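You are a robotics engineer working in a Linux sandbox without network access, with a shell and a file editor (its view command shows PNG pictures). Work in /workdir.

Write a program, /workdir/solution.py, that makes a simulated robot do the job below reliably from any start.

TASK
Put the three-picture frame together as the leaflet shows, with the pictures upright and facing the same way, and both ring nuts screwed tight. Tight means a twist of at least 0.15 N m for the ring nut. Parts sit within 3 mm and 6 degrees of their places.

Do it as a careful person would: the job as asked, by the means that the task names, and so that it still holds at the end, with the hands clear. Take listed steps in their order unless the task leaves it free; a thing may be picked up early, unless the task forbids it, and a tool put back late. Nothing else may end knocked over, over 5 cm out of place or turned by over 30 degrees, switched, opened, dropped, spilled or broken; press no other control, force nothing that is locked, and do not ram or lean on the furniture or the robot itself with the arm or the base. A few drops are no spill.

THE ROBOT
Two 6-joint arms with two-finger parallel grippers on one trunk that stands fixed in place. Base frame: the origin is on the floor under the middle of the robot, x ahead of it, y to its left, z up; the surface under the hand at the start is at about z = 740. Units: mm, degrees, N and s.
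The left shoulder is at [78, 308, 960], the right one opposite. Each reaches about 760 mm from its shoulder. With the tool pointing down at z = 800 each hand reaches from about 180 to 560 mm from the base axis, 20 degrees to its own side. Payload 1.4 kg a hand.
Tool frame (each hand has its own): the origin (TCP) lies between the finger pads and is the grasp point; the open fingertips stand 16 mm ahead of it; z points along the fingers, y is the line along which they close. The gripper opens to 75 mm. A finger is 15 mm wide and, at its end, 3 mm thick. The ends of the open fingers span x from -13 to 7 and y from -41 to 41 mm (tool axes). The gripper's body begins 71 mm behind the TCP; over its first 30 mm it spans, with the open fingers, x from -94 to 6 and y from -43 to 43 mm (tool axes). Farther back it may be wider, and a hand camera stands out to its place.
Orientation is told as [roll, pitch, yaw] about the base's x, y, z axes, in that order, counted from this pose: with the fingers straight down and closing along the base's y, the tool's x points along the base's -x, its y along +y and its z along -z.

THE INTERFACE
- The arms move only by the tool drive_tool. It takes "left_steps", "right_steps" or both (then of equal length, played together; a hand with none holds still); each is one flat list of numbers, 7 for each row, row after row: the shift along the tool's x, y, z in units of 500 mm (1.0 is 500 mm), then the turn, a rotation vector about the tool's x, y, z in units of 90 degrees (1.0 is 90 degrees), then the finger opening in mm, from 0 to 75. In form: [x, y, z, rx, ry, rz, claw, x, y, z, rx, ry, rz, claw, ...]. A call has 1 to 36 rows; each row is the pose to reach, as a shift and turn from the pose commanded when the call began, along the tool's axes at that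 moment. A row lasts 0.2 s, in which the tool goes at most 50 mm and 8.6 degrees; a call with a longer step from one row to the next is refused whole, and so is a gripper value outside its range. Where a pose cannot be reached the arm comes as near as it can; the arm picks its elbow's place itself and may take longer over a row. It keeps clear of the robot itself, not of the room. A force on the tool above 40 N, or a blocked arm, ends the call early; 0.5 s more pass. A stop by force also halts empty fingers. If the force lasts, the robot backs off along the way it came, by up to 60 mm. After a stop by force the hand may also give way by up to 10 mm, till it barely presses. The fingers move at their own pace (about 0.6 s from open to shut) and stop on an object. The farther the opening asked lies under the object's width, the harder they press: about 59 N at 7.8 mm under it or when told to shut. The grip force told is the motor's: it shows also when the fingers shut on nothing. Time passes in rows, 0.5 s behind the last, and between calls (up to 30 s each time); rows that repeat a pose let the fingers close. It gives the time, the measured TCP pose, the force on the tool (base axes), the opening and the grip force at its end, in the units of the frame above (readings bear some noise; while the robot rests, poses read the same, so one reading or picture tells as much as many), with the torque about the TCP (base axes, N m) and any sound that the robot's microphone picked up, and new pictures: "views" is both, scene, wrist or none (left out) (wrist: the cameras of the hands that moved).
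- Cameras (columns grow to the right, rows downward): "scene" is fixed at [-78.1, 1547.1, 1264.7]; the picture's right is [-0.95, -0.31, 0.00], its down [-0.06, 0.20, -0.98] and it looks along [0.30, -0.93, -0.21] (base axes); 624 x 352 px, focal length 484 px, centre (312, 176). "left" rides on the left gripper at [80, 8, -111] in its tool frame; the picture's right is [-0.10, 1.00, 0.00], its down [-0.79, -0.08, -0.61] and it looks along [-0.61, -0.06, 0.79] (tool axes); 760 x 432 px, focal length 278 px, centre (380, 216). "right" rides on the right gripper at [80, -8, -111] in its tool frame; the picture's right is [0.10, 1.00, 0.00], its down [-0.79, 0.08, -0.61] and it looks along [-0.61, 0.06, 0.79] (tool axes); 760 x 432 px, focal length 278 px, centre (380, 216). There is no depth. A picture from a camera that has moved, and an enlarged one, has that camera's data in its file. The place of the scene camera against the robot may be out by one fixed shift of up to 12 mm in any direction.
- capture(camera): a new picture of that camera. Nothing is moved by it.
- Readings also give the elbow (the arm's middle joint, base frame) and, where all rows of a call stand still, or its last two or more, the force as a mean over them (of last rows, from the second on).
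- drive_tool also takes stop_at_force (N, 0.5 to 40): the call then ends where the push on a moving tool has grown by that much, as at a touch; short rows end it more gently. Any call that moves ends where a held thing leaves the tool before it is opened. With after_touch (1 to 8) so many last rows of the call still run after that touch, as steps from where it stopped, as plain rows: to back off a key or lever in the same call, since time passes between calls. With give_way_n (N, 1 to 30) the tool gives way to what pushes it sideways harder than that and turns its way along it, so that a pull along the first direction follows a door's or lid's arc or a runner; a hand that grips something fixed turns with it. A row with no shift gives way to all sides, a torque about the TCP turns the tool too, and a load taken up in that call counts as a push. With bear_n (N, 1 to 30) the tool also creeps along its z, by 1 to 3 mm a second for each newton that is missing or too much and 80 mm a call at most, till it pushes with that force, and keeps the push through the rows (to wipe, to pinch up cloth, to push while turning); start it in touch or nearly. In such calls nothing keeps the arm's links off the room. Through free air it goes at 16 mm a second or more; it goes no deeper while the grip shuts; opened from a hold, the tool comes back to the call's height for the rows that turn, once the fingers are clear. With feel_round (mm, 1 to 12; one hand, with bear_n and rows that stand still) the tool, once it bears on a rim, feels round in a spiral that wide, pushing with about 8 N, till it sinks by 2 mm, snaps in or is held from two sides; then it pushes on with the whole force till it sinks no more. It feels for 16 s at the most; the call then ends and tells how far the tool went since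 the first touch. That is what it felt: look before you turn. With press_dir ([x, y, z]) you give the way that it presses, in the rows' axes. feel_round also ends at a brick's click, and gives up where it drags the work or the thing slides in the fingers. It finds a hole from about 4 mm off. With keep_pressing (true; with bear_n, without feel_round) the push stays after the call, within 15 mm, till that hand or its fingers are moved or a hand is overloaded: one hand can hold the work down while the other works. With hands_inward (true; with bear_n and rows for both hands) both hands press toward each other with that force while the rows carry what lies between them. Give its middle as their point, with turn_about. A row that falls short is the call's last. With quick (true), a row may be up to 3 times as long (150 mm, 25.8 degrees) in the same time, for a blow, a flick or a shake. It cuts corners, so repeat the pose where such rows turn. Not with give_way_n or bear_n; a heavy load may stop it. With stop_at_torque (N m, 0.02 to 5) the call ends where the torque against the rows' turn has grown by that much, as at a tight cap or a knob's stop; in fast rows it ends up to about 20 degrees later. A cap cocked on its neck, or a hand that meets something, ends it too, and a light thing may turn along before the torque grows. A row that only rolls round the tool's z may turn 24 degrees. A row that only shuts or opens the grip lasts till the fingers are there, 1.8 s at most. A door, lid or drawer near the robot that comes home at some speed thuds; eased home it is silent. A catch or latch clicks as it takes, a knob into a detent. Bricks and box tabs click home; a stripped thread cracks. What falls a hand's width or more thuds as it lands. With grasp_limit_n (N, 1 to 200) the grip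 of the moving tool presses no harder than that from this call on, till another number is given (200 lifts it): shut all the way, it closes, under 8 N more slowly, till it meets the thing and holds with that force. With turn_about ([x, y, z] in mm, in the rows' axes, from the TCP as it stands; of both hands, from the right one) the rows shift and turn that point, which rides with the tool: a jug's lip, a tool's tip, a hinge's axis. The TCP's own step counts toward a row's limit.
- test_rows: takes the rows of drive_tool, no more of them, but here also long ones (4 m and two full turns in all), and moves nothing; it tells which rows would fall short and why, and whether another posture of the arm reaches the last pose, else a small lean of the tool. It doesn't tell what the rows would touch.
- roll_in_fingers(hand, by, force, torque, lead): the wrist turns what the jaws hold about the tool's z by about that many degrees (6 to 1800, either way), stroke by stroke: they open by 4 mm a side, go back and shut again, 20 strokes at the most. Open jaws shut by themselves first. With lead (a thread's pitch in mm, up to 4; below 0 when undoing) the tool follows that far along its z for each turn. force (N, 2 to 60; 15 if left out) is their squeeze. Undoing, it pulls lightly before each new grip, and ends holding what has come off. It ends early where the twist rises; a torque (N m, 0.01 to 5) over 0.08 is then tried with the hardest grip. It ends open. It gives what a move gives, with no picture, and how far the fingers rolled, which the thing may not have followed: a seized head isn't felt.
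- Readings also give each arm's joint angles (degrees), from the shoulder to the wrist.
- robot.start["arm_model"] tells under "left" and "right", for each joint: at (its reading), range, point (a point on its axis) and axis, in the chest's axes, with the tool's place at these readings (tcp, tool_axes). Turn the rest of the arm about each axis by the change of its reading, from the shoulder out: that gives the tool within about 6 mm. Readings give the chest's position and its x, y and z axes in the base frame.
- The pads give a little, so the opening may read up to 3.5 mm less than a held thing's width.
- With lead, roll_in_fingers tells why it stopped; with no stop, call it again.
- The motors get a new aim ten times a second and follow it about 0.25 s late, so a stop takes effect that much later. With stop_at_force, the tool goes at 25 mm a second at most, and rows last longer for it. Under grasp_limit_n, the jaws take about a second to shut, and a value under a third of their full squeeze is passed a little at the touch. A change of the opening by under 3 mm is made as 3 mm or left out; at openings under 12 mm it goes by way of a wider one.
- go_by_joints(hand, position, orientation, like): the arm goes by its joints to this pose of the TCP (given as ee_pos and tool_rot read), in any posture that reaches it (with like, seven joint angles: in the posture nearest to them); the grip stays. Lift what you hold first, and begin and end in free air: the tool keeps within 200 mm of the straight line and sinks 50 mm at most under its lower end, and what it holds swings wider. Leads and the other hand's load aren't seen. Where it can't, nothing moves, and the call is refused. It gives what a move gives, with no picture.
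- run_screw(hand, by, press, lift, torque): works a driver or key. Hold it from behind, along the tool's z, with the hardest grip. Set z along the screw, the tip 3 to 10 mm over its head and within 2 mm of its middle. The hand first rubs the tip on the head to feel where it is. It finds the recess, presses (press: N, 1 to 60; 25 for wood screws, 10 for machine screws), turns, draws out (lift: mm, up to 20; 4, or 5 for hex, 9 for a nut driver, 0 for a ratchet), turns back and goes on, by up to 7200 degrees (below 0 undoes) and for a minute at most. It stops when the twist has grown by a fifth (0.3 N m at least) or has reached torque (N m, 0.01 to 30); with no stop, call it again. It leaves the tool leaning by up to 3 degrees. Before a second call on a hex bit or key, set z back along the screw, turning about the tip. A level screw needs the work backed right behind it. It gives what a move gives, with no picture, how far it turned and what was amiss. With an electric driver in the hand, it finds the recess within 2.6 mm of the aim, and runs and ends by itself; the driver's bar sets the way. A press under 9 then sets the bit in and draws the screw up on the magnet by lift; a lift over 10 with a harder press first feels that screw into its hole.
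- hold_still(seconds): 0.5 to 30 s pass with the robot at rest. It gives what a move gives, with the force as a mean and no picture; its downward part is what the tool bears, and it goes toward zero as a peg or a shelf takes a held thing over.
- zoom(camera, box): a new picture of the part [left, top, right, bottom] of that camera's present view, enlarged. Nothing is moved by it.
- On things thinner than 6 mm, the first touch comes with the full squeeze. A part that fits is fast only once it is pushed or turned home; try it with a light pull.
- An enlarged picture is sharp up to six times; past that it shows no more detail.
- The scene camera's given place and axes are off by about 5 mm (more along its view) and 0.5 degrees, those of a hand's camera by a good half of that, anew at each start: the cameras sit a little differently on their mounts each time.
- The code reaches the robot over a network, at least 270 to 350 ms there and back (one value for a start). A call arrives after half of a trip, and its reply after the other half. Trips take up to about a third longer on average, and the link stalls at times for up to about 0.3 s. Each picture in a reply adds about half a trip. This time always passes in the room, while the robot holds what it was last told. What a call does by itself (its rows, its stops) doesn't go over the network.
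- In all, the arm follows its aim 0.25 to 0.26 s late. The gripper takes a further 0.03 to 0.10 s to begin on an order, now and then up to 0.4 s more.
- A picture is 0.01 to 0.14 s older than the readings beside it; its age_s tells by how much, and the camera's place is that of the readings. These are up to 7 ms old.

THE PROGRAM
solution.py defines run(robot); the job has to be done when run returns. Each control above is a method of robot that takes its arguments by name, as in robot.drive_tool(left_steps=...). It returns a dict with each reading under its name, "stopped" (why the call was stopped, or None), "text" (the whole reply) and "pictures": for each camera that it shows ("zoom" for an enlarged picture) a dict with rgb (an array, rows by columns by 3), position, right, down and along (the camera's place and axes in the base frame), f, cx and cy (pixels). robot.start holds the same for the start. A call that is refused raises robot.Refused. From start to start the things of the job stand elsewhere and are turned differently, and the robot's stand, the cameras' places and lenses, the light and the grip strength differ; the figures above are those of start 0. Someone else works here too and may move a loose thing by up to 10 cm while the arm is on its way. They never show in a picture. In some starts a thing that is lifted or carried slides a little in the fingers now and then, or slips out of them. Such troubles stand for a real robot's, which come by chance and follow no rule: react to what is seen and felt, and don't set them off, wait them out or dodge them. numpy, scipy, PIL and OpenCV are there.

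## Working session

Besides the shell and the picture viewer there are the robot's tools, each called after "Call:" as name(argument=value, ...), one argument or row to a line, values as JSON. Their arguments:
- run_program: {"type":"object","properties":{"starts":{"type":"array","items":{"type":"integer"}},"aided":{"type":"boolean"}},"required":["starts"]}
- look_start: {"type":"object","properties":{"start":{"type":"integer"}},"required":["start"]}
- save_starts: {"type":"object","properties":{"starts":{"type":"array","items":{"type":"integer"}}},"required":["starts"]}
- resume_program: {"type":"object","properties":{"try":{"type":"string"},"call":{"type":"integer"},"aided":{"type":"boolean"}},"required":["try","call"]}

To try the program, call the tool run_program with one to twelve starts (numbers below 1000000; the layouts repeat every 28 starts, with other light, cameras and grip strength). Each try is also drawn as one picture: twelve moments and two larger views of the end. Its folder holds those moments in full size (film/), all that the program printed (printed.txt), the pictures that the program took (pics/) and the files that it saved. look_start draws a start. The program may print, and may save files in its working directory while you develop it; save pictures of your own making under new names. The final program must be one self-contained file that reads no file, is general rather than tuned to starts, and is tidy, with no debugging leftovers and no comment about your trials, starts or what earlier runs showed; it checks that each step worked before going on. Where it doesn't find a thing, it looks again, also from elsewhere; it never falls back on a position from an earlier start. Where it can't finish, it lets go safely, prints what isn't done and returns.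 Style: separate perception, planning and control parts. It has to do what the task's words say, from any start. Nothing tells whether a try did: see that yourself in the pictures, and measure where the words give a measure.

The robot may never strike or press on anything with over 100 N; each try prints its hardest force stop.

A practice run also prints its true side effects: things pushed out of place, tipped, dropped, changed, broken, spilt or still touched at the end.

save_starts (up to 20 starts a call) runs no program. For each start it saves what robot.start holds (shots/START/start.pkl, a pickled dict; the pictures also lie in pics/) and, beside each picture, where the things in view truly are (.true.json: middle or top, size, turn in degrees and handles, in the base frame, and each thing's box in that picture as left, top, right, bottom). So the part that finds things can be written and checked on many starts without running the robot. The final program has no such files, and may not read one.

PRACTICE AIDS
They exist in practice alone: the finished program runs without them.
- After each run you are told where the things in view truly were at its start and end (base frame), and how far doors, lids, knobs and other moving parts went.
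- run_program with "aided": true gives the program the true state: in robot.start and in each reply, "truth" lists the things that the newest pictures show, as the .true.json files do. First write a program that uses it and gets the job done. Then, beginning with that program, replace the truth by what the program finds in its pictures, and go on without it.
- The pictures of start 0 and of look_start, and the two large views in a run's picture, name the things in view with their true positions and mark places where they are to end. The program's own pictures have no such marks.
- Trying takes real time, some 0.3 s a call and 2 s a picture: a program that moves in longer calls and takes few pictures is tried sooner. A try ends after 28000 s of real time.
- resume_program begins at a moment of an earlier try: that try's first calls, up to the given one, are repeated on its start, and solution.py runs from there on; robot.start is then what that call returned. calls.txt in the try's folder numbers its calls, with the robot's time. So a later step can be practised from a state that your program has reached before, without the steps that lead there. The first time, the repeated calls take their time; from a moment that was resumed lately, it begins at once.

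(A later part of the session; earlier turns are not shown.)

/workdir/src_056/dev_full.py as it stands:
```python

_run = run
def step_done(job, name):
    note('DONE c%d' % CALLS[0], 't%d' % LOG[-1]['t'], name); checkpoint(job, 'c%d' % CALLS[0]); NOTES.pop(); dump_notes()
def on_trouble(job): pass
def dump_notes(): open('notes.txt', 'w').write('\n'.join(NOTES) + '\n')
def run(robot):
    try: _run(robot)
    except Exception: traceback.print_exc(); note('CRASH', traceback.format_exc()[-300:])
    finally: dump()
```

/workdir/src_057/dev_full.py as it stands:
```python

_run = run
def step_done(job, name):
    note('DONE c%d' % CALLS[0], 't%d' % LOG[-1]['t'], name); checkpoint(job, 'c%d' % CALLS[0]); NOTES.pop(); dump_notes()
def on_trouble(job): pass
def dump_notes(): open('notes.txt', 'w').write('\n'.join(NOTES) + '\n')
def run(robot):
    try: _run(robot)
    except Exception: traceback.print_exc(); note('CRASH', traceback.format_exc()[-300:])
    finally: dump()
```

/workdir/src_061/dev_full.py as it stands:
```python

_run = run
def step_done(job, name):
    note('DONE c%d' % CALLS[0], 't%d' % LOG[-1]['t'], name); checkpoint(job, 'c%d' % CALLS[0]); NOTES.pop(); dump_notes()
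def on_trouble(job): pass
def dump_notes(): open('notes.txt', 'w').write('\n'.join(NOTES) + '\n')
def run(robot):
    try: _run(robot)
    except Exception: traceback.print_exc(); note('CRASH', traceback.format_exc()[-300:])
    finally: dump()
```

```bash
cd /workdir && cat src/p70_ctrl.py src/p61_grips.py src/p99_run.py; grep -n '#' solution.py | grep -v '====' | cut -c1-170
```

```text
# ======================================================================================================================
# Control: the link to the robot, and arms that make up for their own friction
# ======================================================================================================================

class Link:
    """Makes the calls, and hands every reading on to the map."""

    def __init__(self, robot, world):
        self.robot, self.world = robot, world
        self.read(robot.start)

    def call(self, control, **arguments):
        try:
            reply = getattr(self.robot, control)(**arguments)
        except self.robot.Refused as refusal:
            raise Trouble(f"{control} was refused: {refusal}") from refusal
        self.read(reply)
        return reply

    def read(self, reply):
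        for side, hand in self.world.hands.items():
            if side + "_ee_pos" not in reply:
                continue
            q = np.delete(np.array(reply[side + "_joint angles"], float), 2)
            axes = Rotation.from_euler("xyz", reply[side + "_tool_rot"], degrees=True).as_matrix()
            tool = pose(reply[side + "_ee_pos"], axes)
            J = joint_jacobian(side, q)
            q += np.linalg.solve(J.T @ J + 0.5 * np.eye(6), J.T @ offset(tool_at(side, q), tool @ FINGERS_DOWN))
            if hand.reading is not None:
                hand.play = np.clip(hand.play - (q - hand.reading) / 0.15, -1, 1)
                self.world.moved(hand, np.abs(q - hand.reading).max())
            hand.reading, hand.opening = q, float(reply[side + "_grip_width"])


class Arm:
    """Moves one hand. A joint stops short of its command by a lag that depends on the way it last went;
    the commands lead by that lag, which is learned as the arm moves."""
    FRICTION = np.array([0.38, 0.8, 0.68, 0.42, 0.42, 0.4])
    CREEP_GAIN = np.array([0.3, 0.3, 0.3, 1, 1, 0.7])

    def __init__(self, link, hand):
        self.link, self.hand, self.side = link, hand, hand.side
        self.commanded, self.jaws = None, WIDEST
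        self.centre, self.band = np.zeros(6), self.FRICTION.copy()
        self.synchronise()

    def synchronise(self):
        """Gives the arm an absolute command, so that the rows that follow start from a known pose."""
        q = np.clip(self.hand.reading + self.centre, *JOINT_RANGES)
        self.commanded, tool = tool_at(self.side, self.hand.reading), tool_at(self.side, q)
        angles = Rotation.from_matrix((tool @ inv(FINGERS_DOWN))[:3, :3]).as_euler("xyz", degrees=True)
        with suppress(Trouble):
            self.link.call("go_by_joints", hand=self.side, position=tool[:3, 3].tolist(), orientation=angles.tolist(),
                           like=np.insert(q, 2, 0).tolist())
            self.commanded = tool

    def send(self, poses, jaws=None, **options):
        """Commands these poses, a row each. Any stop is trouble, unless it only tells that something shifted in the
        jaws as they moved."""
        standing, self.jaws = jaws is not None, self.jaws if jaws is None else float(jaws)
        poses = stepped(stack([self.commanded, poses]), 45, 8)
        while len(poses):
            steps = offset(self.commanded, poses[:36]) / (500, 500, 500, 90, 90, 90)
            rows = np.c_[steps, np.full(len(steps), self.jaws)]
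            rows = rows[np.maximum.accumulate(np.linalg.norm(rows[:, 3:6], axis=1)) < 1.9]
            reply = self.link.call("drive_tool", **{self.side + "_steps": rows.ravel().tolist()}, **options)
            self.commanded, poses = poses[len(rows) - 1], poses[len(rows):]
            astray = np.linalg.norm(self.commanded[:3, 3] - tool_at(self.side, self.hand.reading)[:3, 3]) > 35
            if reply["stopped"] or astray:
                self.synchronise()
                if not standing:
                    raise Trouble(f"the {self.side} arm was stopped: {reply['stopped'] or 'it fell short'}")
                return self.link.call("drive_tool", **{self.side + "_steps": [0, 0, 0, 0, 0, 0, self.jaws] * 3})
        return reply

    def follow(self, path, learn=0.4, **options):
        """Takes the joints along a path. Where nothing is in the way, the share `learn` of the miss corrects the lag,
        and so does the creeping of joints that were to stay still."""
        hand, path = self.hand, np.asarray(path, float)
        if not np.isfinite(path).all():
            raise Trouble(f"the {self.side} arm cannot reach")
        anchor = start = hand.joints
        way, run, aims = np.zeros(6), np.zeros(6), []
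        for q in path:
            going = np.abs(q - anchor) > np.where(way == np.sign(q - anchor), 0.0, 0.03)
            turned = going & (np.sign(q - anchor) != way)
            run = np.where(turned, 0, run) + going * np.abs(q - anchor)
            way, anchor = np.where(going, np.sign(q - anchor), way), np.where(going, q, anchor)
            aims.append(anchor + way * self.band * np.interp(run, (0, 0.1, 0.8, 2), (0.2, 0.62, 0.8, 1)))
        reply = self.send(tool_at(self.side, np.array(aims) + self.centre), **options)
        hand.play = np.where(run > 1.0, -way, hand.play)
        short = learn * np.clip(anchor - hand.joints, -1, 1) * (run > 0.5)
        crept = np.clip(hand.joints - start, -1, 1) * (run == 0) * (learn > 0)
        crept += 0.3 * self.band * np.clip(crept / 0.2, -1, 1) ** 3
        self.centre = np.clip(self.centre + 0.8 * short - self.CREEP_GAIN * crept, -1.8, 1.8)
        self.band = np.clip(self.band + 0.2 * short * way, 0.6 * self.FRICTION, 1.5 * self.FRICTION)
        return reply

    def glide(self, *goals, pace=6.0, about=(0, 0, 0), **options):
        """Goes through the tool poses on straight lines for the tool's point `about`, by `pace` mm a row.
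        A wrist joint that would only stick and slip is held still, and the big joints make up for it."""
        hand, point = self.hand, pose(about)
        poses = stepped(stack([hand.pose, *goals]) @ point, pace, min(0.6 * pace, 5.0)) @ inv(point)
        path = np.clip(hand.joints_for(poses, loosely=True), *JOINT_RANGES)
        if np.abs(offset(poses, hand.tool_at(path))).max() > 8:
            raise Trouble(f"the {self.side} arm cannot reach")
        still = (np.abs(path - hand.joints).max(0) < 0.55) & (np.arange(6) > 2)
        J = (adjoint(inv(point)) @ joint_jacobian(self.side, hand.joints))[:3]
        withheld = (path - hand.joints) * still
        path = path - withheld + np.pad(withheld @ np.linalg.solve(J[:, :3], J).T, ((0, 0), (0, 3)))
        return self.follow(path, **options)

    def trim(self, step):
        """Turns some joints by small angles. Each swings out first, so that it always comes in from the same side."""
        out = -np.array([1.2, 1.8, 1.8, 2, 2, 2.5]) * (step != 0)
        self.follow(self.hand.joints + step + np.outer((0.7, 1, 1, 0.75, 0.5, 0.3, 0.15, 0.05, 0), out), learn=0.45)

    def dip(self, degrees):
        """Lowers the tool by the shoulder alone: the other joints stay stuck, so the way is known exactly."""
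        self.follow(self.hand.joints + np.outer((0.6, 1), degrees * np.eye(6)[1]), learn=0)

    def set_jaws(self, opening, rows=3, **options):
        return self.send(stack([self.commanded] * rows), opening, **options)


class Eye:
    """Takes pictures with one hand's camera and corrects the map by them."""

    def __init__(self, link, hand):
        self.link, self.world, self.hand = link, link.world, hand
        first = Shot(link.robot.start["pictures"][hand.side])
        self.focal, self.size = first.f, first.size

    def shoot(self, points=None, margin=12.0):
        """The whole picture, or the closest enlargement that shows these points with a margin in mm."""
        if points is not None:
            seen = apply(inv(self.hand.camera), np.reshape(points, (-1, 3)))
            pixels = self.focal * seen[:, :2] / np.maximum(seen[:, 2:], 1) + self.size / 2
            rim = self.focal * margin / max(seen[:, 2].min(), 50)
            half = self.size / 2 * max(1 / 6, ((np.ptp(pixels, axis=0) + 2 * rim) / self.size).max())
            if half[0] < 0.42 * self.size[0]:
                middle = np.clip((pixels.min(0) + pixels.max(0)) / 2, half, self.size - half)
                reply = self.link.call("zoom", camera=self.hand.side, box=np.r_[middle - half, middle + half].tolist())
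                return Shot(reply["pictures"]["zoom"])
        return Shot(self.link.call("capture", camera=self.hand.side)["pictures"][self.hand.side])

    def trial(self, shot, body, shape=None):
        """Fits a thing where it is expected. The fit agrees if enough of the outline lies there, and the thing
        counts as found if enough of it shows as well."""
        seen, _, doubt = self.world.expect(body, self.hand)
        shape = shape or body.kind.shape
        fit = fit_shape(shape, seen, shot, self.world.blockers(self.hand, body), doubt + shape.error)
        step = offset(seen, fit.seen)
        surprise = step @ np.linalg.solve(doubt + shape.error, step)
        fit.agrees = fit.support > max(0.55, 0.95 - 0.05 * fit.pieces) and surprise < 60
        fit.found = fit.agrees and fit.pieces >= 8
        return fit

    def fit(self, shot, body, shape=None):
        """Fits a thing, and corrects the map if the fit agrees."""
        fit = self.trial(shot, body, shape)
        if fit.agrees:
            self.world.saw(body, self.hand, fit, (shape or body.kind.shape).error)
        return fit


def grip_at(point, frame, lean, bite=0.0):
    """The tool's pose with its fingers `lean` degrees off the frame's -z, and `point` `bite` mm ahead of the TCP."""
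    return pose(point) @ frame @ turn(1, -lean) @ FINGERS_DOWN @ shift(z=-bite)


def post_grips(beside_rod):
    """Grips across the grooves, across the faces and, shallow enough to stay in front of a rod, on the near flange."""
    by_grooves = [Grip(grip_at((0, 0, 70), turn(2, yaw), lean), 17.9, 42,
                       (lean - 15) ** 2 / 4000 + 0.4 * (lean < 0), final=not beside_rod)
                  for yaw in (0, 180) for lean in range(-30, 51, 10)]
    by_faces = [Grip(grip_at((0, 0, 70), turn(2, yaw), lean), 20.0, 42,
                     0.1 + (lean - 5) ** 2 / 2500 + 0.4 * (lean < 0), final=lean >= 0)
                for yaw in (90, 270) for lean in range(-30, 51, 10)]
    by_flange = [Grip(grip_at((0, 0, 74), turn(2, yaw) @ shift(x=-back), lean), 17.9, 42,
                      0.1 + (lean - 30) ** 2 / 4000, brush=(FOOT,))
                 for yaw in (0, 180) for lean, back in ((35, 19), (45, 17), (55, 17))]
    return by_grooves + by_faces + by_flange * beside_rod


def lying_post_grips():
    """Fingertip grips on a post that lies; those near its top that lean little can stand it up."""
    ways = ((66, 50, 0), (66, 65, 0), (55, 80, 0), (43, 90, 0), (30, 115, 0),
            (55, 65, 180), (43, 90, 180), (30, 105, 180))
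    return [Grip(grip_at((0, 0, z), turn(2, yaw), lean, 11) @ turn(2, spin), 20.0 if yaw % 180 else 17.9, 30, 0.0,
                 sink=1.0, final=lean < 70)
            for yaw in range(0, 360, 90) for z, lean, spin in ways]


def card_grips():
    """Grips across the edges and, for where those are out of reach, across the faces."""
    by_edges = [Grip(grip_at((0, 0, 60), np.eye(4), lean, 8), 70.0, WIDEST, (lean - 25) ** 2 / 5000)
                for lean in range(10, 61, 5)]
    by_faces = [Grip(grip_at((0, 0, 60), turn(2, yaw) @ shift(x=along), lean, 8), 5.0, 30,
                     1.2 + (lean - 20) ** 2 / 5000 + (along / 60) ** 2)
                for yaw in (90, 270) for along in (0, -12, -22) for lean in range(10, 56, 5)]
    return by_edges + by_faces


def head_grips():
    """Grips across the rail; the narrower and the higher ones are for a rail that lies next to a rim."""
    return [Grip(grip_at((0, 0, z), turn(2, yaw) @ shift(x=along), lean, 9.7 + lean / 10), 34.0, opening,
                 cost + (lean - 20) ** 2 / 5000 + (along / 40) ** 2)
            for z, opening, cost in ((8, 56, 0), (8, 46, 0.25), (13.5, 46, 0.9))
            for yaw in (90, 270) for along in (0, -15, -30, -45) for lean in range(0, 41, 5)]


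def lying_tool(point, frame, lean, width, height):
    """The tool's pose on a point of a nut that lies as LYING tells, with the lowest fingertip this high."""
    tool = grip_at(apply(LYING, point), frame, lean, 10)
    tips = apply(tool, gripper_balls(width + 6)[:, :3])
    lowest = tips[np.abs(tips[:, 2] - tips[:, 2].min()) < 0.5].mean(0)
    share = min(abs(lean) / 30, 1) * (0.6 if lean > 0 else 0.3)
    aside = (apply(LYING, point) - lowest) @ frame[:3, 0] * frame[:3, 0] * (1, 1, 0) * share
    return inv(LYING) @ pose(aside) @ shift(z=height - lowest[2]) @ tool


def lying_nut_grips():
    """Grips across the barrel, the higher ones for a nut next to a rim, and across the edges of the ring. The fingers
    reach so little past those that a hard squeeze would fling a nut that slips."""
    grips = [Grip(lying_tool(RING, turn(2, 0), -32, RING_WIDTH, 0.7), RING_WIDTH, 42, 0.15, 1.5)]
    for yaw, skew, lean, roll in itertools.product((0, 180), (-15, 0, 15), (-12, 0, 15, 30, 42), (-30, -15, 0, 15, 30)):
        frame, width = turn(2, yaw + skew) @ turn(0, roll), BARREL_WIDTH + abs(skew) / 8
        cost = (lean ** 2 + 3 * roll ** 2 + 4 * skew ** 2) / 12000 + 0.9 * (abs(roll) > 20)
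        low = lying_tool(BARREL, frame, lean, BARREL_WIDTH, 1.5 - abs(roll) // 30 / 2)
        grips.append(Grip(low, width, width + 10, cost, 0.0, skew == 0 and abs(roll) < 20))
        if abs(roll) < 20:
            high = lying_tool(BARREL, frame, lean, BARREL_WIDTH, 6.5 - 0.1 * abs(roll))
            grips.append(Grip(high, width, width + 10, cost + 0.7, 1.5, False))
        if roll == 0:
            grips.append(Grip(lying_tool(RING, frame, lean, RING_WIDTH, 0.7), RING_WIDTH, 34, cost + 0.15, 1.5, False))
    return [grip._replace(squeeze=LIGHT_SQUEEZE) if grip.width == RING_WIDTH else grip for grip in grips]


def leaning_nut_grips(tilt):
    """The same grips across the barrel, for a nut that leans on something at this tilt."""
    level = pose(BARREL) @ turn(1, LYING_TILT - tilt) @ pose(-BARREL)
    return [grip._replace(tool=level @ grip.tool, final=True) for grip in lying_nut_grips() if grip.width < RING_WIDTH]


def ring_hooks():
    """The shut hand with its lowest fingertip in the ring of a lying nut."""
    hooks = []
    for yaw, lean, roll in itertools.product(range(0, 360, 15), (15, 30, 42, 55), (-60, 0, 60)):
        tool = turn(2, yaw) @ turn(1, -lean) @ turn(2, roll) @ FINGERS_DOWN
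        tips = apply(tool, lattice((-5, 7), (-3, 3), 16))
        lowest = np.r_[tips[tips[:, 2] < tips[:, 2].min() + 5, :2].mean(0), tips[:, 2].min()]
        tool = inv(LYING) @ pose(apply(LYING, RING) * (1, 1, 0) - lowest) @ tool
        hooks.append(Grip(tool, 0.0, 0, ((lean - 30) ** 2 + roll ** 2 / 4) / 3000, 1.0, False))
    return hooks


def standing_nut_grips():
    return [turning_grip(yaw, lean) for yaw in (0, 70, 90, 110, 180, 250, 270, 290) for lean in (10, 20, 30, 40)]


def turning_grip(yaw, lean):
    """A grip from above on an upright nut: on its barrel, or at a yaw of 0 or 180 on the edges of its ring."""
    return Grip(grip_at((0, 0, 7), turn(2, yaw), lean, 16), BARREL_WIDTH if yaw % 180 else RING_WIDTH, 44,
                lean ** 2 / 8000 + 0.1 * (yaw % 180 == 0))


def run(robot):
    job = Assembly(robot)
    steps = job.steps()
    while steps and job.attempt(steps[0][1]):
        step_done(job, steps[0][0])
        steps.pop(0)
    job.leave()
    print("Not done: " + "; ".join(name for name, _ in steps) + "." if steps else "The frame is put together.")
18:# Geometry
116:# The robot's build
236:# Perception: fitting the outlines of known shapes to pictures
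239:# The way in which the colour changes on leaving a thing across its edge. ANY has no fixed way; NONE is not used.
505:# The things of the job. Seen from the robot, x runs through the finished frame, y along it and z up.
673:# Perception: spotting things anywhere on the table by their colours
680:    colour: str             # shows at the points `inner`
682:    against: str            # does not show at the points `outer`
684:    rests: list             # the poses that the thing may have
685:    least: float            # the score that a place needs
686:    support: float = 0.65   # the share of the outline that then has to be found there
687:    pieces: int = 15        # and the number of its pieces that have to show
688:    view: float = 0.85      # the share of the points that has to be in view
689:    step: float = 3         # places are tried on a grid of this size, at these yaws, from `nearest` mm ahead on
693:    give: float = 2.5       # how far the level, the tilt and the yaw may be off
696:    base: Kind = None       # the rail that the thing lies on, if it is not on the table
730:# For parts that have fallen: a post on its side with its top away from the robot, and a nut on the head rail.
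735:# For a nut that leans on something, with its ring or with its barrel.
810:# Perception: one Kalman filter over the errors of both arms and the poses of all things
1041:# Planning: clearance, routes and viewpoints
1049:# The tool's pose on a thing, the thing's width there, the opening to come with, and how awkward the grip is.
1050:# Only a `final` grip can bring the thing to its goal. The fingers go `sink` mm lower than told, may touch the
1051:# kinds `brush`, and press with no more than `squeeze` N.
1056:# By the number of the link: boxes that enclose an arm, and balls that stand for its forearm and its wrist's motors.
1387:# Control: the link to the robot, and arms that make up for their own friction
1553:# Control: skills
1558:# Where one try after another is aimed, in units of the tolerance, in case the pictures mislead a little.
1640:        least = 0.68 if thing.kind is HEAD else 0.5     # half of a rail's outline fits any long edge
1829:# Control: taking stock of the table
1835:    # For the left hand, and mirrored for the right one: the TCP's place, its forward lean and its yaw.
2012:# The job
2019:# The joints' friction makes up as much as 0.15 N m of the twist that is read.
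2021:# The hand that puts a part in, the part's kind, its place on the foot rail, the things that are seen with it, and the
2022:# points that frame the pictures of it.
2054:            except Exception as trouble:    # whatever went wrong, the hands must not be left in the work
2448:            # If the thread has caught the nut after all, a short lift shows it; a long one would take the frame along.
2533:                # The fingers would slip off the ring's edges, so they go past them to the barrel.
```

```bash
cd /workdir && ./mk.sh src/dev_truth.py src/dev_full.py
```

```text
(no output)
```

Call:
run_program(
  starts=[200,201,202,203,204,205,206,207,208,209],
  aided=true,
)

```text
start 200: the program ran to its end; ended at 1916 s after 937 calls; force stops 0; side effects: none; picture: runs/063_start200/film.png
truly, at the start (base frame, mm): grooved post middle [377.0, 236.0, 788.0], turned -94.0 degrees; grooved post middle [371.0, 146.0, 788.0], turned -94.0 degrees; grooved post middle [447.0, 231.0, 788.0], turned -94.0 degrees; grooved post middle [441.0, 141.0, 788.0], turned -94.0 degrees; small flower picture middle [471.0, -499.0, 780.0], turned -94.0 degrees; small elephant picture middle [371.0, -492.0, 780.0], turned -94.0 degrees; small fish picture middle [571.0, -506.0, 780.0], turned -94.0 degrees; head rail middle [478.0, -401.0, 753.0], turned -4.0 degrees; ring nut middle [589.0, 130.0, 751.0], turned -65.0 degrees; ring nut middle [572.0, 195.0, 751.0], turned -30.0 degrees; foot rail middle [515.0, -130.0, 815.0], turned -90.0 degrees; frame holder middle [515.0, -130.0, 753.0], turned -90.0 degrees; frame post tray middle [473.0, 179.0, 748.0], turned -94.0 degrees; small picture tray middle [473.0, -463.0, 749.0], turned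 -94.0 degrees
truly, at the end (base frame, mm): grooved post middle [516.0, -9.0, 810.0], turned -90.0 degrees; grooved post middle [515.0, -252.0, 810.0], turned -90.0 degrees; grooved post middle [515.0, -90.0, 810.0], turned -90.0 degrees; grooved post middle [515.0, -171.0, 810.0], turned -90.0 degrees; small flower picture middle [515.0, -49.0, 812.0], turned -90.0 degrees; small elephant picture middle [515.0, -131.0, 812.0], turned -90.0 degrees; small fish picture middle [515.0, -211.0, 812.0], turned -90.0 degrees; head rail middle [515.0, -130.0, 856.0], turned 90.0 degrees; ring nut middle [516.0, 11.0, 882.0], turned 28.0 degrees; ring nut middle [514.0, -271.0, 882.0], turned -53.0 degrees; small picture tray middle [473.0, -463.0, 749.0], turned -94.0 degrees; frame post tray middle [473.0, 179.0, 748.0], turned -94.0 degrees
Trouble: the right arm was stopped: stopped in row 4 (right hand): the held thing left the tool; the commanded pose is now the measured one.
The frame is put together.

start 201: the program ran to its end; ended at 1898 s after 972 calls; force stops 0; side effects: none; picture: runs/063_start201/film.png
truly, at the start (base frame, mm): grooved post middle [345.0, 340.0, 788.0], turned -96.0 degrees; grooved post middle [336.0, 250.0, 788.0], turned -96.0 degrees; grooved post middle [415.0, 332.0, 788.0], turned -96.0 degrees; grooved post middle [405.0, 243.0, 788.0], turned -96.0 degrees; small flower picture middle [447.0, -385.0, 780.0], turned -92.0 degrees; small elephant picture middle [347.0, -382.0, 780.0], turned -92.0 degrees; small fish picture middle [547.0, -388.0, 780.0], turned -92.0 degrees; head rail middle [450.0, -287.0, 753.0], turned -2.0 degrees; ring nut middle [539.0, 260.0, 751.0], turned -100.0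 degrees; ring nut middle [590.0, 293.0, 754.0], turned 64.0 degrees; foot rail middle [465.0, -30.0, 815.0], turned -90.0 degrees; small picture tray middle [448.0, -349.0, 749.0], turned -92.0 degrees; frame post tray middle [439.0, 279.0, 748.0], turned -96.0 degrees; frame holder middle [465.0, -30.0, 753.0], turned -90.0 degrees
truly, at the end (base frame, mm): grooved post middle [465.0, 92.0, 810.0], turned 90.0 degrees; grooved post middle [465.0, -70.0, 810.0], turned 90.0 degrees; grooved post middle [466.0, 11.0, 810.0], turned -90.0 degrees; grooved post middle [465.0, -151.0, 810.0], turned 89.0 degrees; small flower picture middle [465.0, 51.0, 812.0], turned -90.0 degrees; small elephant picture middle [465.0, -29.0, 812.0], turned -90.0 degrees; small fish picture middle [465.0, -111.0, 812.0], turned -90.0 degrees; head rail middle [465.0, -29.0, 856.0], turned 90.0 degrees; ring nut middle [465.0, -170.0, 882.0], turned -28.0 degrees; ring nut middle [466.0, 112.0, 882.0], turned -151.0 degrees; small picture tray middle [447.0, -349.0, 749.0], turned -92.0 degrees; frame post tray middle [439.0, 279.0, 748.0], turned -96.0 degrees
Trouble: the right arm was stopped: stopped in row 4 (right hand): the held thing left the tool; the commanded pose is now the measured one.
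Trouble: the right arm was stopped: stopped in row 4 (right hand): the held thing left the tool; the commanded pose is now the measured one.
Trouble: the left arm was stopped: stopped in row 10 (left hand): the held thing left the tool; the commanded pose is now the measured one.
The frame is put together.

start 202: the program ran to its end; ended at 1719 s after 876 calls; force stops 0; side effects: none; picture: runs/063_start202/film.png
truly, at the start (base frame, mm): grooved post middle [370.0, 390.0, 788.0], turned -90.0 degrees; grooved post middle [370.0, 300.0, 788.0], turned -90.0 degrees; grooved post middle [440.0, 390.0, 788.0], turned -90.0 degrees; grooved post middle [440.0, 300.0, 788.0], turned -90.0 degrees; small flower picture middle [526.0, -349.0, 780.0], turned -90.0 degrees; small elephant picture middle [426.0, -349.0, 780.0], turned -90.0 degrees; small fish picture middle [626.0, -349.0, 780.0], turned -90.0 degrees; head rail middle [526.0, -251.0, 753.0], turned 0.0 degrees; ring nut middle [561.0, 299.0, 751.0], turned 177.0 degrees; ring nut middle [592.0, 347.0, 751.0], turned 8.0 degrees; small picture tray middle [526.0, -313.0, 749.0], turned -90.0 degrees; frame post tray middle [470.0, 340.0, 748.0], turned -90.0 degrees
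truly, at the end (base frame, mm): grooved post middle [515.0, 60.0, 810.0], turned -90.0 degrees; grooved post middle [515.0, 141.0, 810.0], turned -89.0 degrees; grooved post middle [515.0, -21.0, 810.0], turned 90.0 degrees; grooved post middle [515.0, -102.0, 810.0], turned 90.0 degrees; small flower picture middle [516.0, 100.0, 812.0], turned -90.0 degrees; small elephant picture middle [515.0, 20.0, 812.0], turned -90.0 degrees; small fish picture middle [515.0, -61.0, 812.0], turned -90.0 degrees; head rail middle [515.0, 19.0, 856.0], turned 90.0 degrees; ring nut middle [515.0, -121.0, 882.0], turned 118.0 degrees; ring nut middle [516.0, 161.0, 882.0], turned -37.0 degrees; frame post tray middle [470.0, 340.0, 748.0], turned -90.0 degrees; small picture tray middle [526.0, -313.0, 749.0], turned -90.0 degrees
The frame is put together.

start 203: the program ran to its end; ended at 1842 s after 963 calls; force stops 0; side effects: none; picture: runs/063_start203/film.png
truly, at the start (base frame, mm): grooved post middle [400.0, 240.0, 788.0], turned -90.0 degrees; grooved post middle [400.0, 150.0, 788.0], turned -90.0 degrees; grooved post middle [470.0, 240.0, 788.0], turned -90.0 degrees; grooved post middle [470.0, 150.0, 788.0], turned -90.0 degrees; small flower picture middle [512.0, -500.0, 780.0], turned -90.0 degrees; small elephant picture middle [412.0, -500.0, 780.0], turned -90.0 degrees; small fish picture middle [612.0, -499.0, 780.0], turned -90.0 degrees; head rail middle [511.0, -402.0, 753.0], turned 0.0 degrees; ring nut middle [570.0, 240.0, 763.0], turned -90.0 degrees; ring nut middle [664.0, 75.0, 746.0], turned -66.0 degrees; foot rail middle [515.0, -130.0, 815.0], turned -90.0 degrees; frame holder middle [515.0, -130.0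, 753.0], turned -90.0 degrees; frame post tray middle [500.0, 190.0, 748.0], turned -90.0 degrees; small picture tray middle [512.0, -464.0, 749.0], turned -90.0 degrees
truly, at the end (base frame, mm): grooved post middle [516.0, -8.0, 810.0], turned -90.0 degrees; grooved post middle [515.0, -170.0, 810.0], turned -90.0 degrees; grooved post middle [515.0, -89.0, 810.0], turned -89.0 degrees; grooved post middle [515.0, -251.0, 810.0], turned -90.0 degrees; small flower picture middle [516.0, -49.0, 812.0], turned -90.0 degrees; small elephant picture middle [516.0, -130.0, 812.0], turned -90.0 degrees; small fish picture middle [515.0, -211.0, 812.0], turned -90.0 degrees; head rail middle [515.0, -130.0, 856.0], turned 90.0 degrees; ring nut middle [515.0, -271.0, 882.0], turned 85.0 degrees; ring nut middle [516.0, 11.0, 882.0], turned 16.0 degrees; small picture tray middle [512.0, -464.0, 749.0], turned -90.0 degrees; frame post tray middle [500.0, 190.0, 748.0], turned -90.0 degrees
The frame is put together.

start 204: the program ran to its end; ended at 1771 s after 916 calls; force stops 0; side effects: none; picture: runs/063_start204/film.png
truly, at the start (base frame, mm): grooved post middle [324.0, 297.0, 788.0], turned -92.0 degrees; grooved post middle [320.0, 207.0, 788.0], turned -92.0 degrees; grooved post middle [394.0, 294.0, 788.0], turned -92.0 degrees; grooved post middle [390.0, 204.0, 788.0], turned -92.0 degrees; small flower picture middle [420.0, -431.0, 780.0], turned -92.0 degrees; small elephant picture middle [320.0, -428.0, 780.0], turned -92.0 degrees; small fish picture middle [520.0, -435.0, 780.0], turned -92.0 degrees; head rail middle [424.0, -333.0, 753.0], turned -2.0 degrees; ring nut middle [518.0, 157.0, 751.0],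 turned -115.0 degrees; ring nut middle [651.0, 279.0, 746.0], turned 24.0 degrees; foot rail middle [465.0, -80.0, 815.0], turned -90.0 degrees; frame holder middle [465.0, -80.0, 753.0], turned -90.0 degrees; frame post tray middle [422.0, 243.0, 748.0], turned -92.0 degrees; small picture tray middle [422.0, -395.0, 749.0], turned -92.0 degrees
truly, at the end (base frame, mm): grooved post middle [466.0, 42.0, 810.0], turned -90.0 degrees; grooved post middle [465.0, -120.0, 810.0], turned 90.0 degrees; grooved post middle [466.0, -39.0, 810.0], turned -90.0 degrees; grooved post middle [465.0, -201.0, 810.0], turned -91.0 degrees; small flower picture middle [466.0, 1.0, 812.0], turned -90.0 degrees; small elephant picture middle [466.0, -80.0, 812.0], turned -90.0 degrees; small fish picture middle [465.0, -160.0, 812.0], turned -90.0 degrees; head rail middle [465.0, -79.0, 856.0], turned 90.0 degrees; ring nut middle [464.0, -221.0, 882.0], turned -47.0 degrees; ring nut middle [466.0, 61.0, 882.0], turned 26.0 degrees; small picture tray middle [422.0, -395.0, 749.0], turned -92.0 degrees; frame post tray middle [422.0, 243.0, 748.0], turned -92.0 degrees
The frame is put together.

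start 205: the program ran to its end; ended at 1729 s after 832 calls; force stops 0; side effects: none; picture: runs/063_start205/film.png
truly, at the start (base frame, mm): grooved post middle [322.0, 388.0, 788.0], turned -93.0 degrees; grooved post middle [317.0, 298.0, 788.0], turned -93.0 degrees; grooved post middle [392.0, 384.0, 788.0], turned -93.0 degrees; grooved post middle [387.0, 294.0, 788.0], turned -93.0 degrees; small flower picture middle [387.0, -388.0, 780.0], turned -86.0 degrees; small elephant picture middle [288.0, -396.0, 780.0], turned -86.0 degrees; small fish picture middle [487.0, -380.0, 780.0], turned -86.0 degrees; head rail middle [380.0, -290.0, 753.0], turned 4.0 degrees; ring nut middle [551.0, 328.0, 751.0], turned 168.0 degrees; ring nut middle [576.0, 135.0, 746.0], turned 167.0 degrees; small picture tray middle [385.0, -352.0, 749.0], turned -86.0 degrees; foot rail middle [415.0, -30.0, 815.0], turned -90.0 degrees; frame holder middle [415.0, -30.0, 753.0], turned -90.0 degrees; frame post tray middle [419.0, 332.0, 748.0], turned -93.0 degrees
truly, at the end (base frame, mm): grooved post middle [415.0, -151.0, 810.0], turned 90.0 degrees; grooved post middle [415.0, 92.0, 810.0], turned 90.0 degrees; grooved post middle [415.0, -70.0, 810.0], turned 90.0 degrees; grooved post middle [415.0, 11.0, 810.0], turned -90.0 degrees; small flower picture middle [415.0, 51.0, 812.0], turned -90.0 degrees; small elephant picture middle [415.0, -29.0, 812.0], turned -90.0 degrees; small fish picture middle [415.0, -110.0, 812.0], turned -90.0 degrees; head rail middle [415.0, -30.0, 856.0], turned 90.0 degrees; ring nut middle [415.0, -171.0, 882.0], turned 68.0 degrees; ring nut middle [416.0, 111.0, 882.0], turned -53.0 degrees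; small picture tray middle [385.0, -352.0, 749.0], turned -86.0 degrees; frame post tray middle [420.0, 332.0, 748.0], turned -93.0 degrees
The frame is put together.

start 206: the program ran to its end; ended at 1918 s after 954 calls; force stops 0; side effects: none; picture: runs/063_start206/film.png
truly, at the start (base frame, mm): grooved post middle [351.0, 401.0, 788.0], turned -89.0 degrees; grooved post middle [352.0, 311.0, 788.0], turned -89.0 degrees; grooved post middle [421.0, 402.0, 788.0], turned -89.0 degrees; grooved post middle [422.0, 312.0, 788.0], turned -89.0 degrees; small flower picture middle [438.0, -348.0, 780.0], turned -87.0 degrees; small elephant picture middle [338.0, -352.0, 780.0], turned -87.0 degrees; small fish picture middle [538.0, -343.0, 780.0], turned -87.0 degrees; head rail middle [434.0, -250.0, 753.0], turned 3.0 degrees; ring nut middle [562.0, 218.0, 746.0], turned -179.0 degrees; ring nut middle [539.0, 367.0, 751.0], turned -123.0 degrees; foot rail middle [465.0, 20.0, 815.0], turned -90.0 degrees; frame holder middle [465.0, 20.0, 753.0], turned -90.0 degrees; frame post tray middle [452.0, 353.0, 748.0], turned -89.0 degrees; small picture tray middle [437.0, -312.0, 749.0], turned -87.0 degrees
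truly, at the end (base frame, mm): grooved post middle [465.0, -101.0, 810.0], turned 90.0 degrees; grooved post middle [465.0, 142.0, 810.0], turned 90.0 degrees; grooved post middle [465.0, -20.0, 810.0], turned -90.0 degrees; grooved post middle [465.0, 61.0, 810.0], turned -90.0 degrees; small flower picture middle [466.0, 101.0, 812.0], turned -90.0 degrees; small elephant picture middle [465.0, 21.0, 812.0], turned -90.0 degrees; small fish picture middle [465.0, -60.0, 812.0], turned -90.0 degrees; head rail middle [465.0, 21.0, 856.0], turned 90.0 degrees; ring nut middle [465.0, -120.0, 883.0], turned -162.0 degrees; ring nut middle [565.0, -176.0, 746.0], turned -67.0 degrees; frame post tray middle [452.0, 353.0, 748.0], turned -89.0 degrees; small picture tray middle [437.0, -312.0, 749.0], turned -87.0 degrees
Trouble: the left arm was stopped: stopped in row 1 (left hand): the held thing left the tool; the commanded pose is now the measured one.
Trouble: the right arm has no clear way.
Trouble: the right arm has no clear way.
Trouble: the right arm has no clear way.
Trouble: the right arm has no clear way.
Trouble: the right arm has no clear way.
Trouble: the right arm has no clear way.
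Trouble: the right arm has no clear way.
Trouble: the right arm has no clear way.
Trouble: the right arm has no clear way.
Trouble: the right arm has no clear way.
Not done: putting on the left ring nut; tightening the left ring nut; tightening the right ring nut.

start 207: the program ran to its end; ended at 2039 s after 1024 calls; force stops 0; side effects: none; picture: runs/063_start207/film.png
truly, at the start (base frame, mm): grooved post middle [404.0, 319.0, 788.0], turned -89.0 degrees; grooved post middle [406.0, 229.0, 788.0], turned -89.0 degrees; grooved post middle [474.0, 321.0, 788.0], turned -89.0 degrees; grooved post middle [476.0, 231.0, 788.0], turned -89.0 degrees; small flower picture middle [480.0, -391.0, 780.0], turned -84.0 degrees; small elephant picture middle [380.0, -401.0, 780.0], turned -84.0 degrees; small fish picture middle [579.0, -382.0, 780.0], turned -84.0 degrees; head rail middle [470.0, -294.0, 753.0], turned 6.0 degrees; ring nut middle [653.0, 322.0, 752.0], turned 19.0 degrees; ring nut middle [576.0, 233.0, 763.0], turned -89.0 degrees; small picture tray middle [476.0, -356.0, 749.0], turned -84.0 degrees; frame post tray middle [505.0, 272.0, 748.0], turned -89.0 degrees
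truly, at the end (base frame, mm): grooved post middle [515.0, 91.0, 810.0], turned -89.0 degrees; grooved post middle [515.0, -152.0, 810.0], turned 90.0 degrees; grooved post middle [515.0, 10.0, 810.0], turned -90.0 degrees; grooved post middle [515.0, -70.0, 810.0], turned -90.0 degrees; small flower picture middle [515.0, 51.0, 812.0], turned -90.0 degrees; small elephant picture middle [515.0, -30.0, 812.0], turned -90.0 degrees; small fish picture middle [516.0, -111.0, 812.0], turned -90.0 degrees; head rail middle [515.0, -31.0, 856.0], turned 90.0 degrees; ring nut middle [515.0, 111.0, 882.0], turned 33.0 degrees; ring nut middle [515.0, -171.0, 882.0], turned 100.0 degrees; small picture tray middle [476.0, -356.0, 749.0], turned -84.0 degrees; frame post tray middle [505.0, 272.0, 748.0], turned -89.0 degrees
Trouble: the ring nut does not run down its rod.
The frame is put together.

start 208: the program ran to its end; ended at 1941 s after 960 calls; force stops 0; side effects: none; picture: runs/063_start208/film.png
truly, at the start (base frame, mm): grooved post middle [392.0, 292.0, 788.0], turned -93.0 degrees; grooved post middle [388.0, 202.0, 788.0], turned -93.0 degrees; grooved post middle [462.0, 288.0, 788.0], turned -93.0 degrees; grooved post middle [458.0, 198.0, 788.0], turned -93.0 degrees; small flower picture middle [493.0, -476.0, 780.0], turned -90.0 degrees; small elephant picture middle [393.0, -477.0, 780.0], turned -90.0 degrees; small fish picture middle [593.0, -476.0, 780.0], turned -90.0 degrees; head rail middle [493.0, -378.0, 753.0], turned 0.0 degrees; ring nut middle [622.0, 203.0, 751.0], turned 82.0 degrees; ring nut middle [637.0, 62.0, 746.0], turned 117.0 degrees; small picture tray middle [493.0, -440.0, 749.0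], turned -90.0 degrees; frame post tray middle [489.0, 237.0, 748.0], turned -93.0 degrees
truly, at the end (base frame, mm): grooved post middle [516.0, -9.0, 810.0], turned -90.0 degrees; grooved post middle [515.0, -170.0, 810.0], turned -90.0 degrees; grooved post middle [515.0, -90.0, 810.0], turned -90.0 degrees; grooved post middle [515.0, -252.0, 810.0], turned -90.0 degrees; small flower picture middle [515.0, -49.0, 812.0], turned -90.0 degrees; small elephant picture middle [515.0, -130.0, 812.0], turned -90.0 degrees; small fish picture middle [515.0, -211.0, 812.0], turned -90.0 degrees; head rail middle [515.0, -130.0, 856.0], turned 90.0 degrees; ring nut middle [514.0, -271.0, 882.0], turned 31.0 degrees; ring nut middle [516.0, 11.0, 882.0], turned 21.0 degrees; small picture tray middle [493.0, -440.0, 749.0], turned -90.0 degrees; frame post tray middle [489.0, 237.0, 748.0], turned -93.0 degrees
Trouble: the ring nut is not in the fingers.
The frame is put together.

start 209: the program ran to its end; ended at 1675 s after 859 calls; force stops 0; side effects: none; picture: runs/063_start209/film.png
truly, at the start (base frame, mm): grooved post middle [349.0, 263.0, 788.0], turned -88.0 degrees; grooved post middle [352.0, 173.0, 788.0], turned -88.0 degrees; grooved post middle [419.0, 265.0, 788.0], turned -88.0 degrees; grooved post middle [422.0, 175.0, 788.0], turned -88.0 degrees; small flower picture middle [429.0, -426.0, 780.0], turned -90.0 degrees; small elephant picture middle [329.0, -426.0, 780.0], turned -90.0 degrees; small fish picture middle [529.0, -426.0, 780.0], turned -90.0 degrees; head rail middle [429.0, -328.0, 753.0], turned 0.0 degrees; ring nut middle [527.0, 153.0, 751.0], turned -43.0 degrees; ring nut middle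 [537.0, 216.0, 751.0], turned 41.0 degrees; foot rail middle [465.0, -80.0, 815.0], turned -90.0 degrees; frame holder middle [465.0, -80.0, 753.0], turned -90.0 degrees; small picture tray middle [429.0, -390.0, 749.0], turned -90.0 degrees; frame post tray middle [451.0, 216.0, 748.0], turned -88.0 degrees
truly, at the end (base frame, mm): grooved post middle [465.0, 42.0, 810.0], turned -89.0 degrees; grooved post middle [465.0, -120.0, 810.0], turned 90.0 degrees; grooved post middle [465.0, -39.0, 810.0], turned -90.0 degrees; grooved post middle [465.0, -201.0, 810.0], turned 90.0 degrees; small flower picture middle [465.0, 2.0, 812.0], turned -90.0 degrees; small elephant picture middle [465.0, -79.0, 812.0], turned -90.0 degrees; small fish picture middle [465.0, -160.0, 812.0], turned -90.0 degrees; head rail middle [465.0, -79.0, 856.0], turned 90.0 degrees; ring nut middle [466.0, 61.0, 882.0], turned 20.0 degrees; ring nut middle [464.0, -221.0, 882.0], turned -31.0 degrees; small picture tray middle [429.0, -390.0, 749.0], turned -90.0 degrees; frame post tray middle [451.0, 216.0, 748.0], turned -88.0 degrees
The frame is put together.
```

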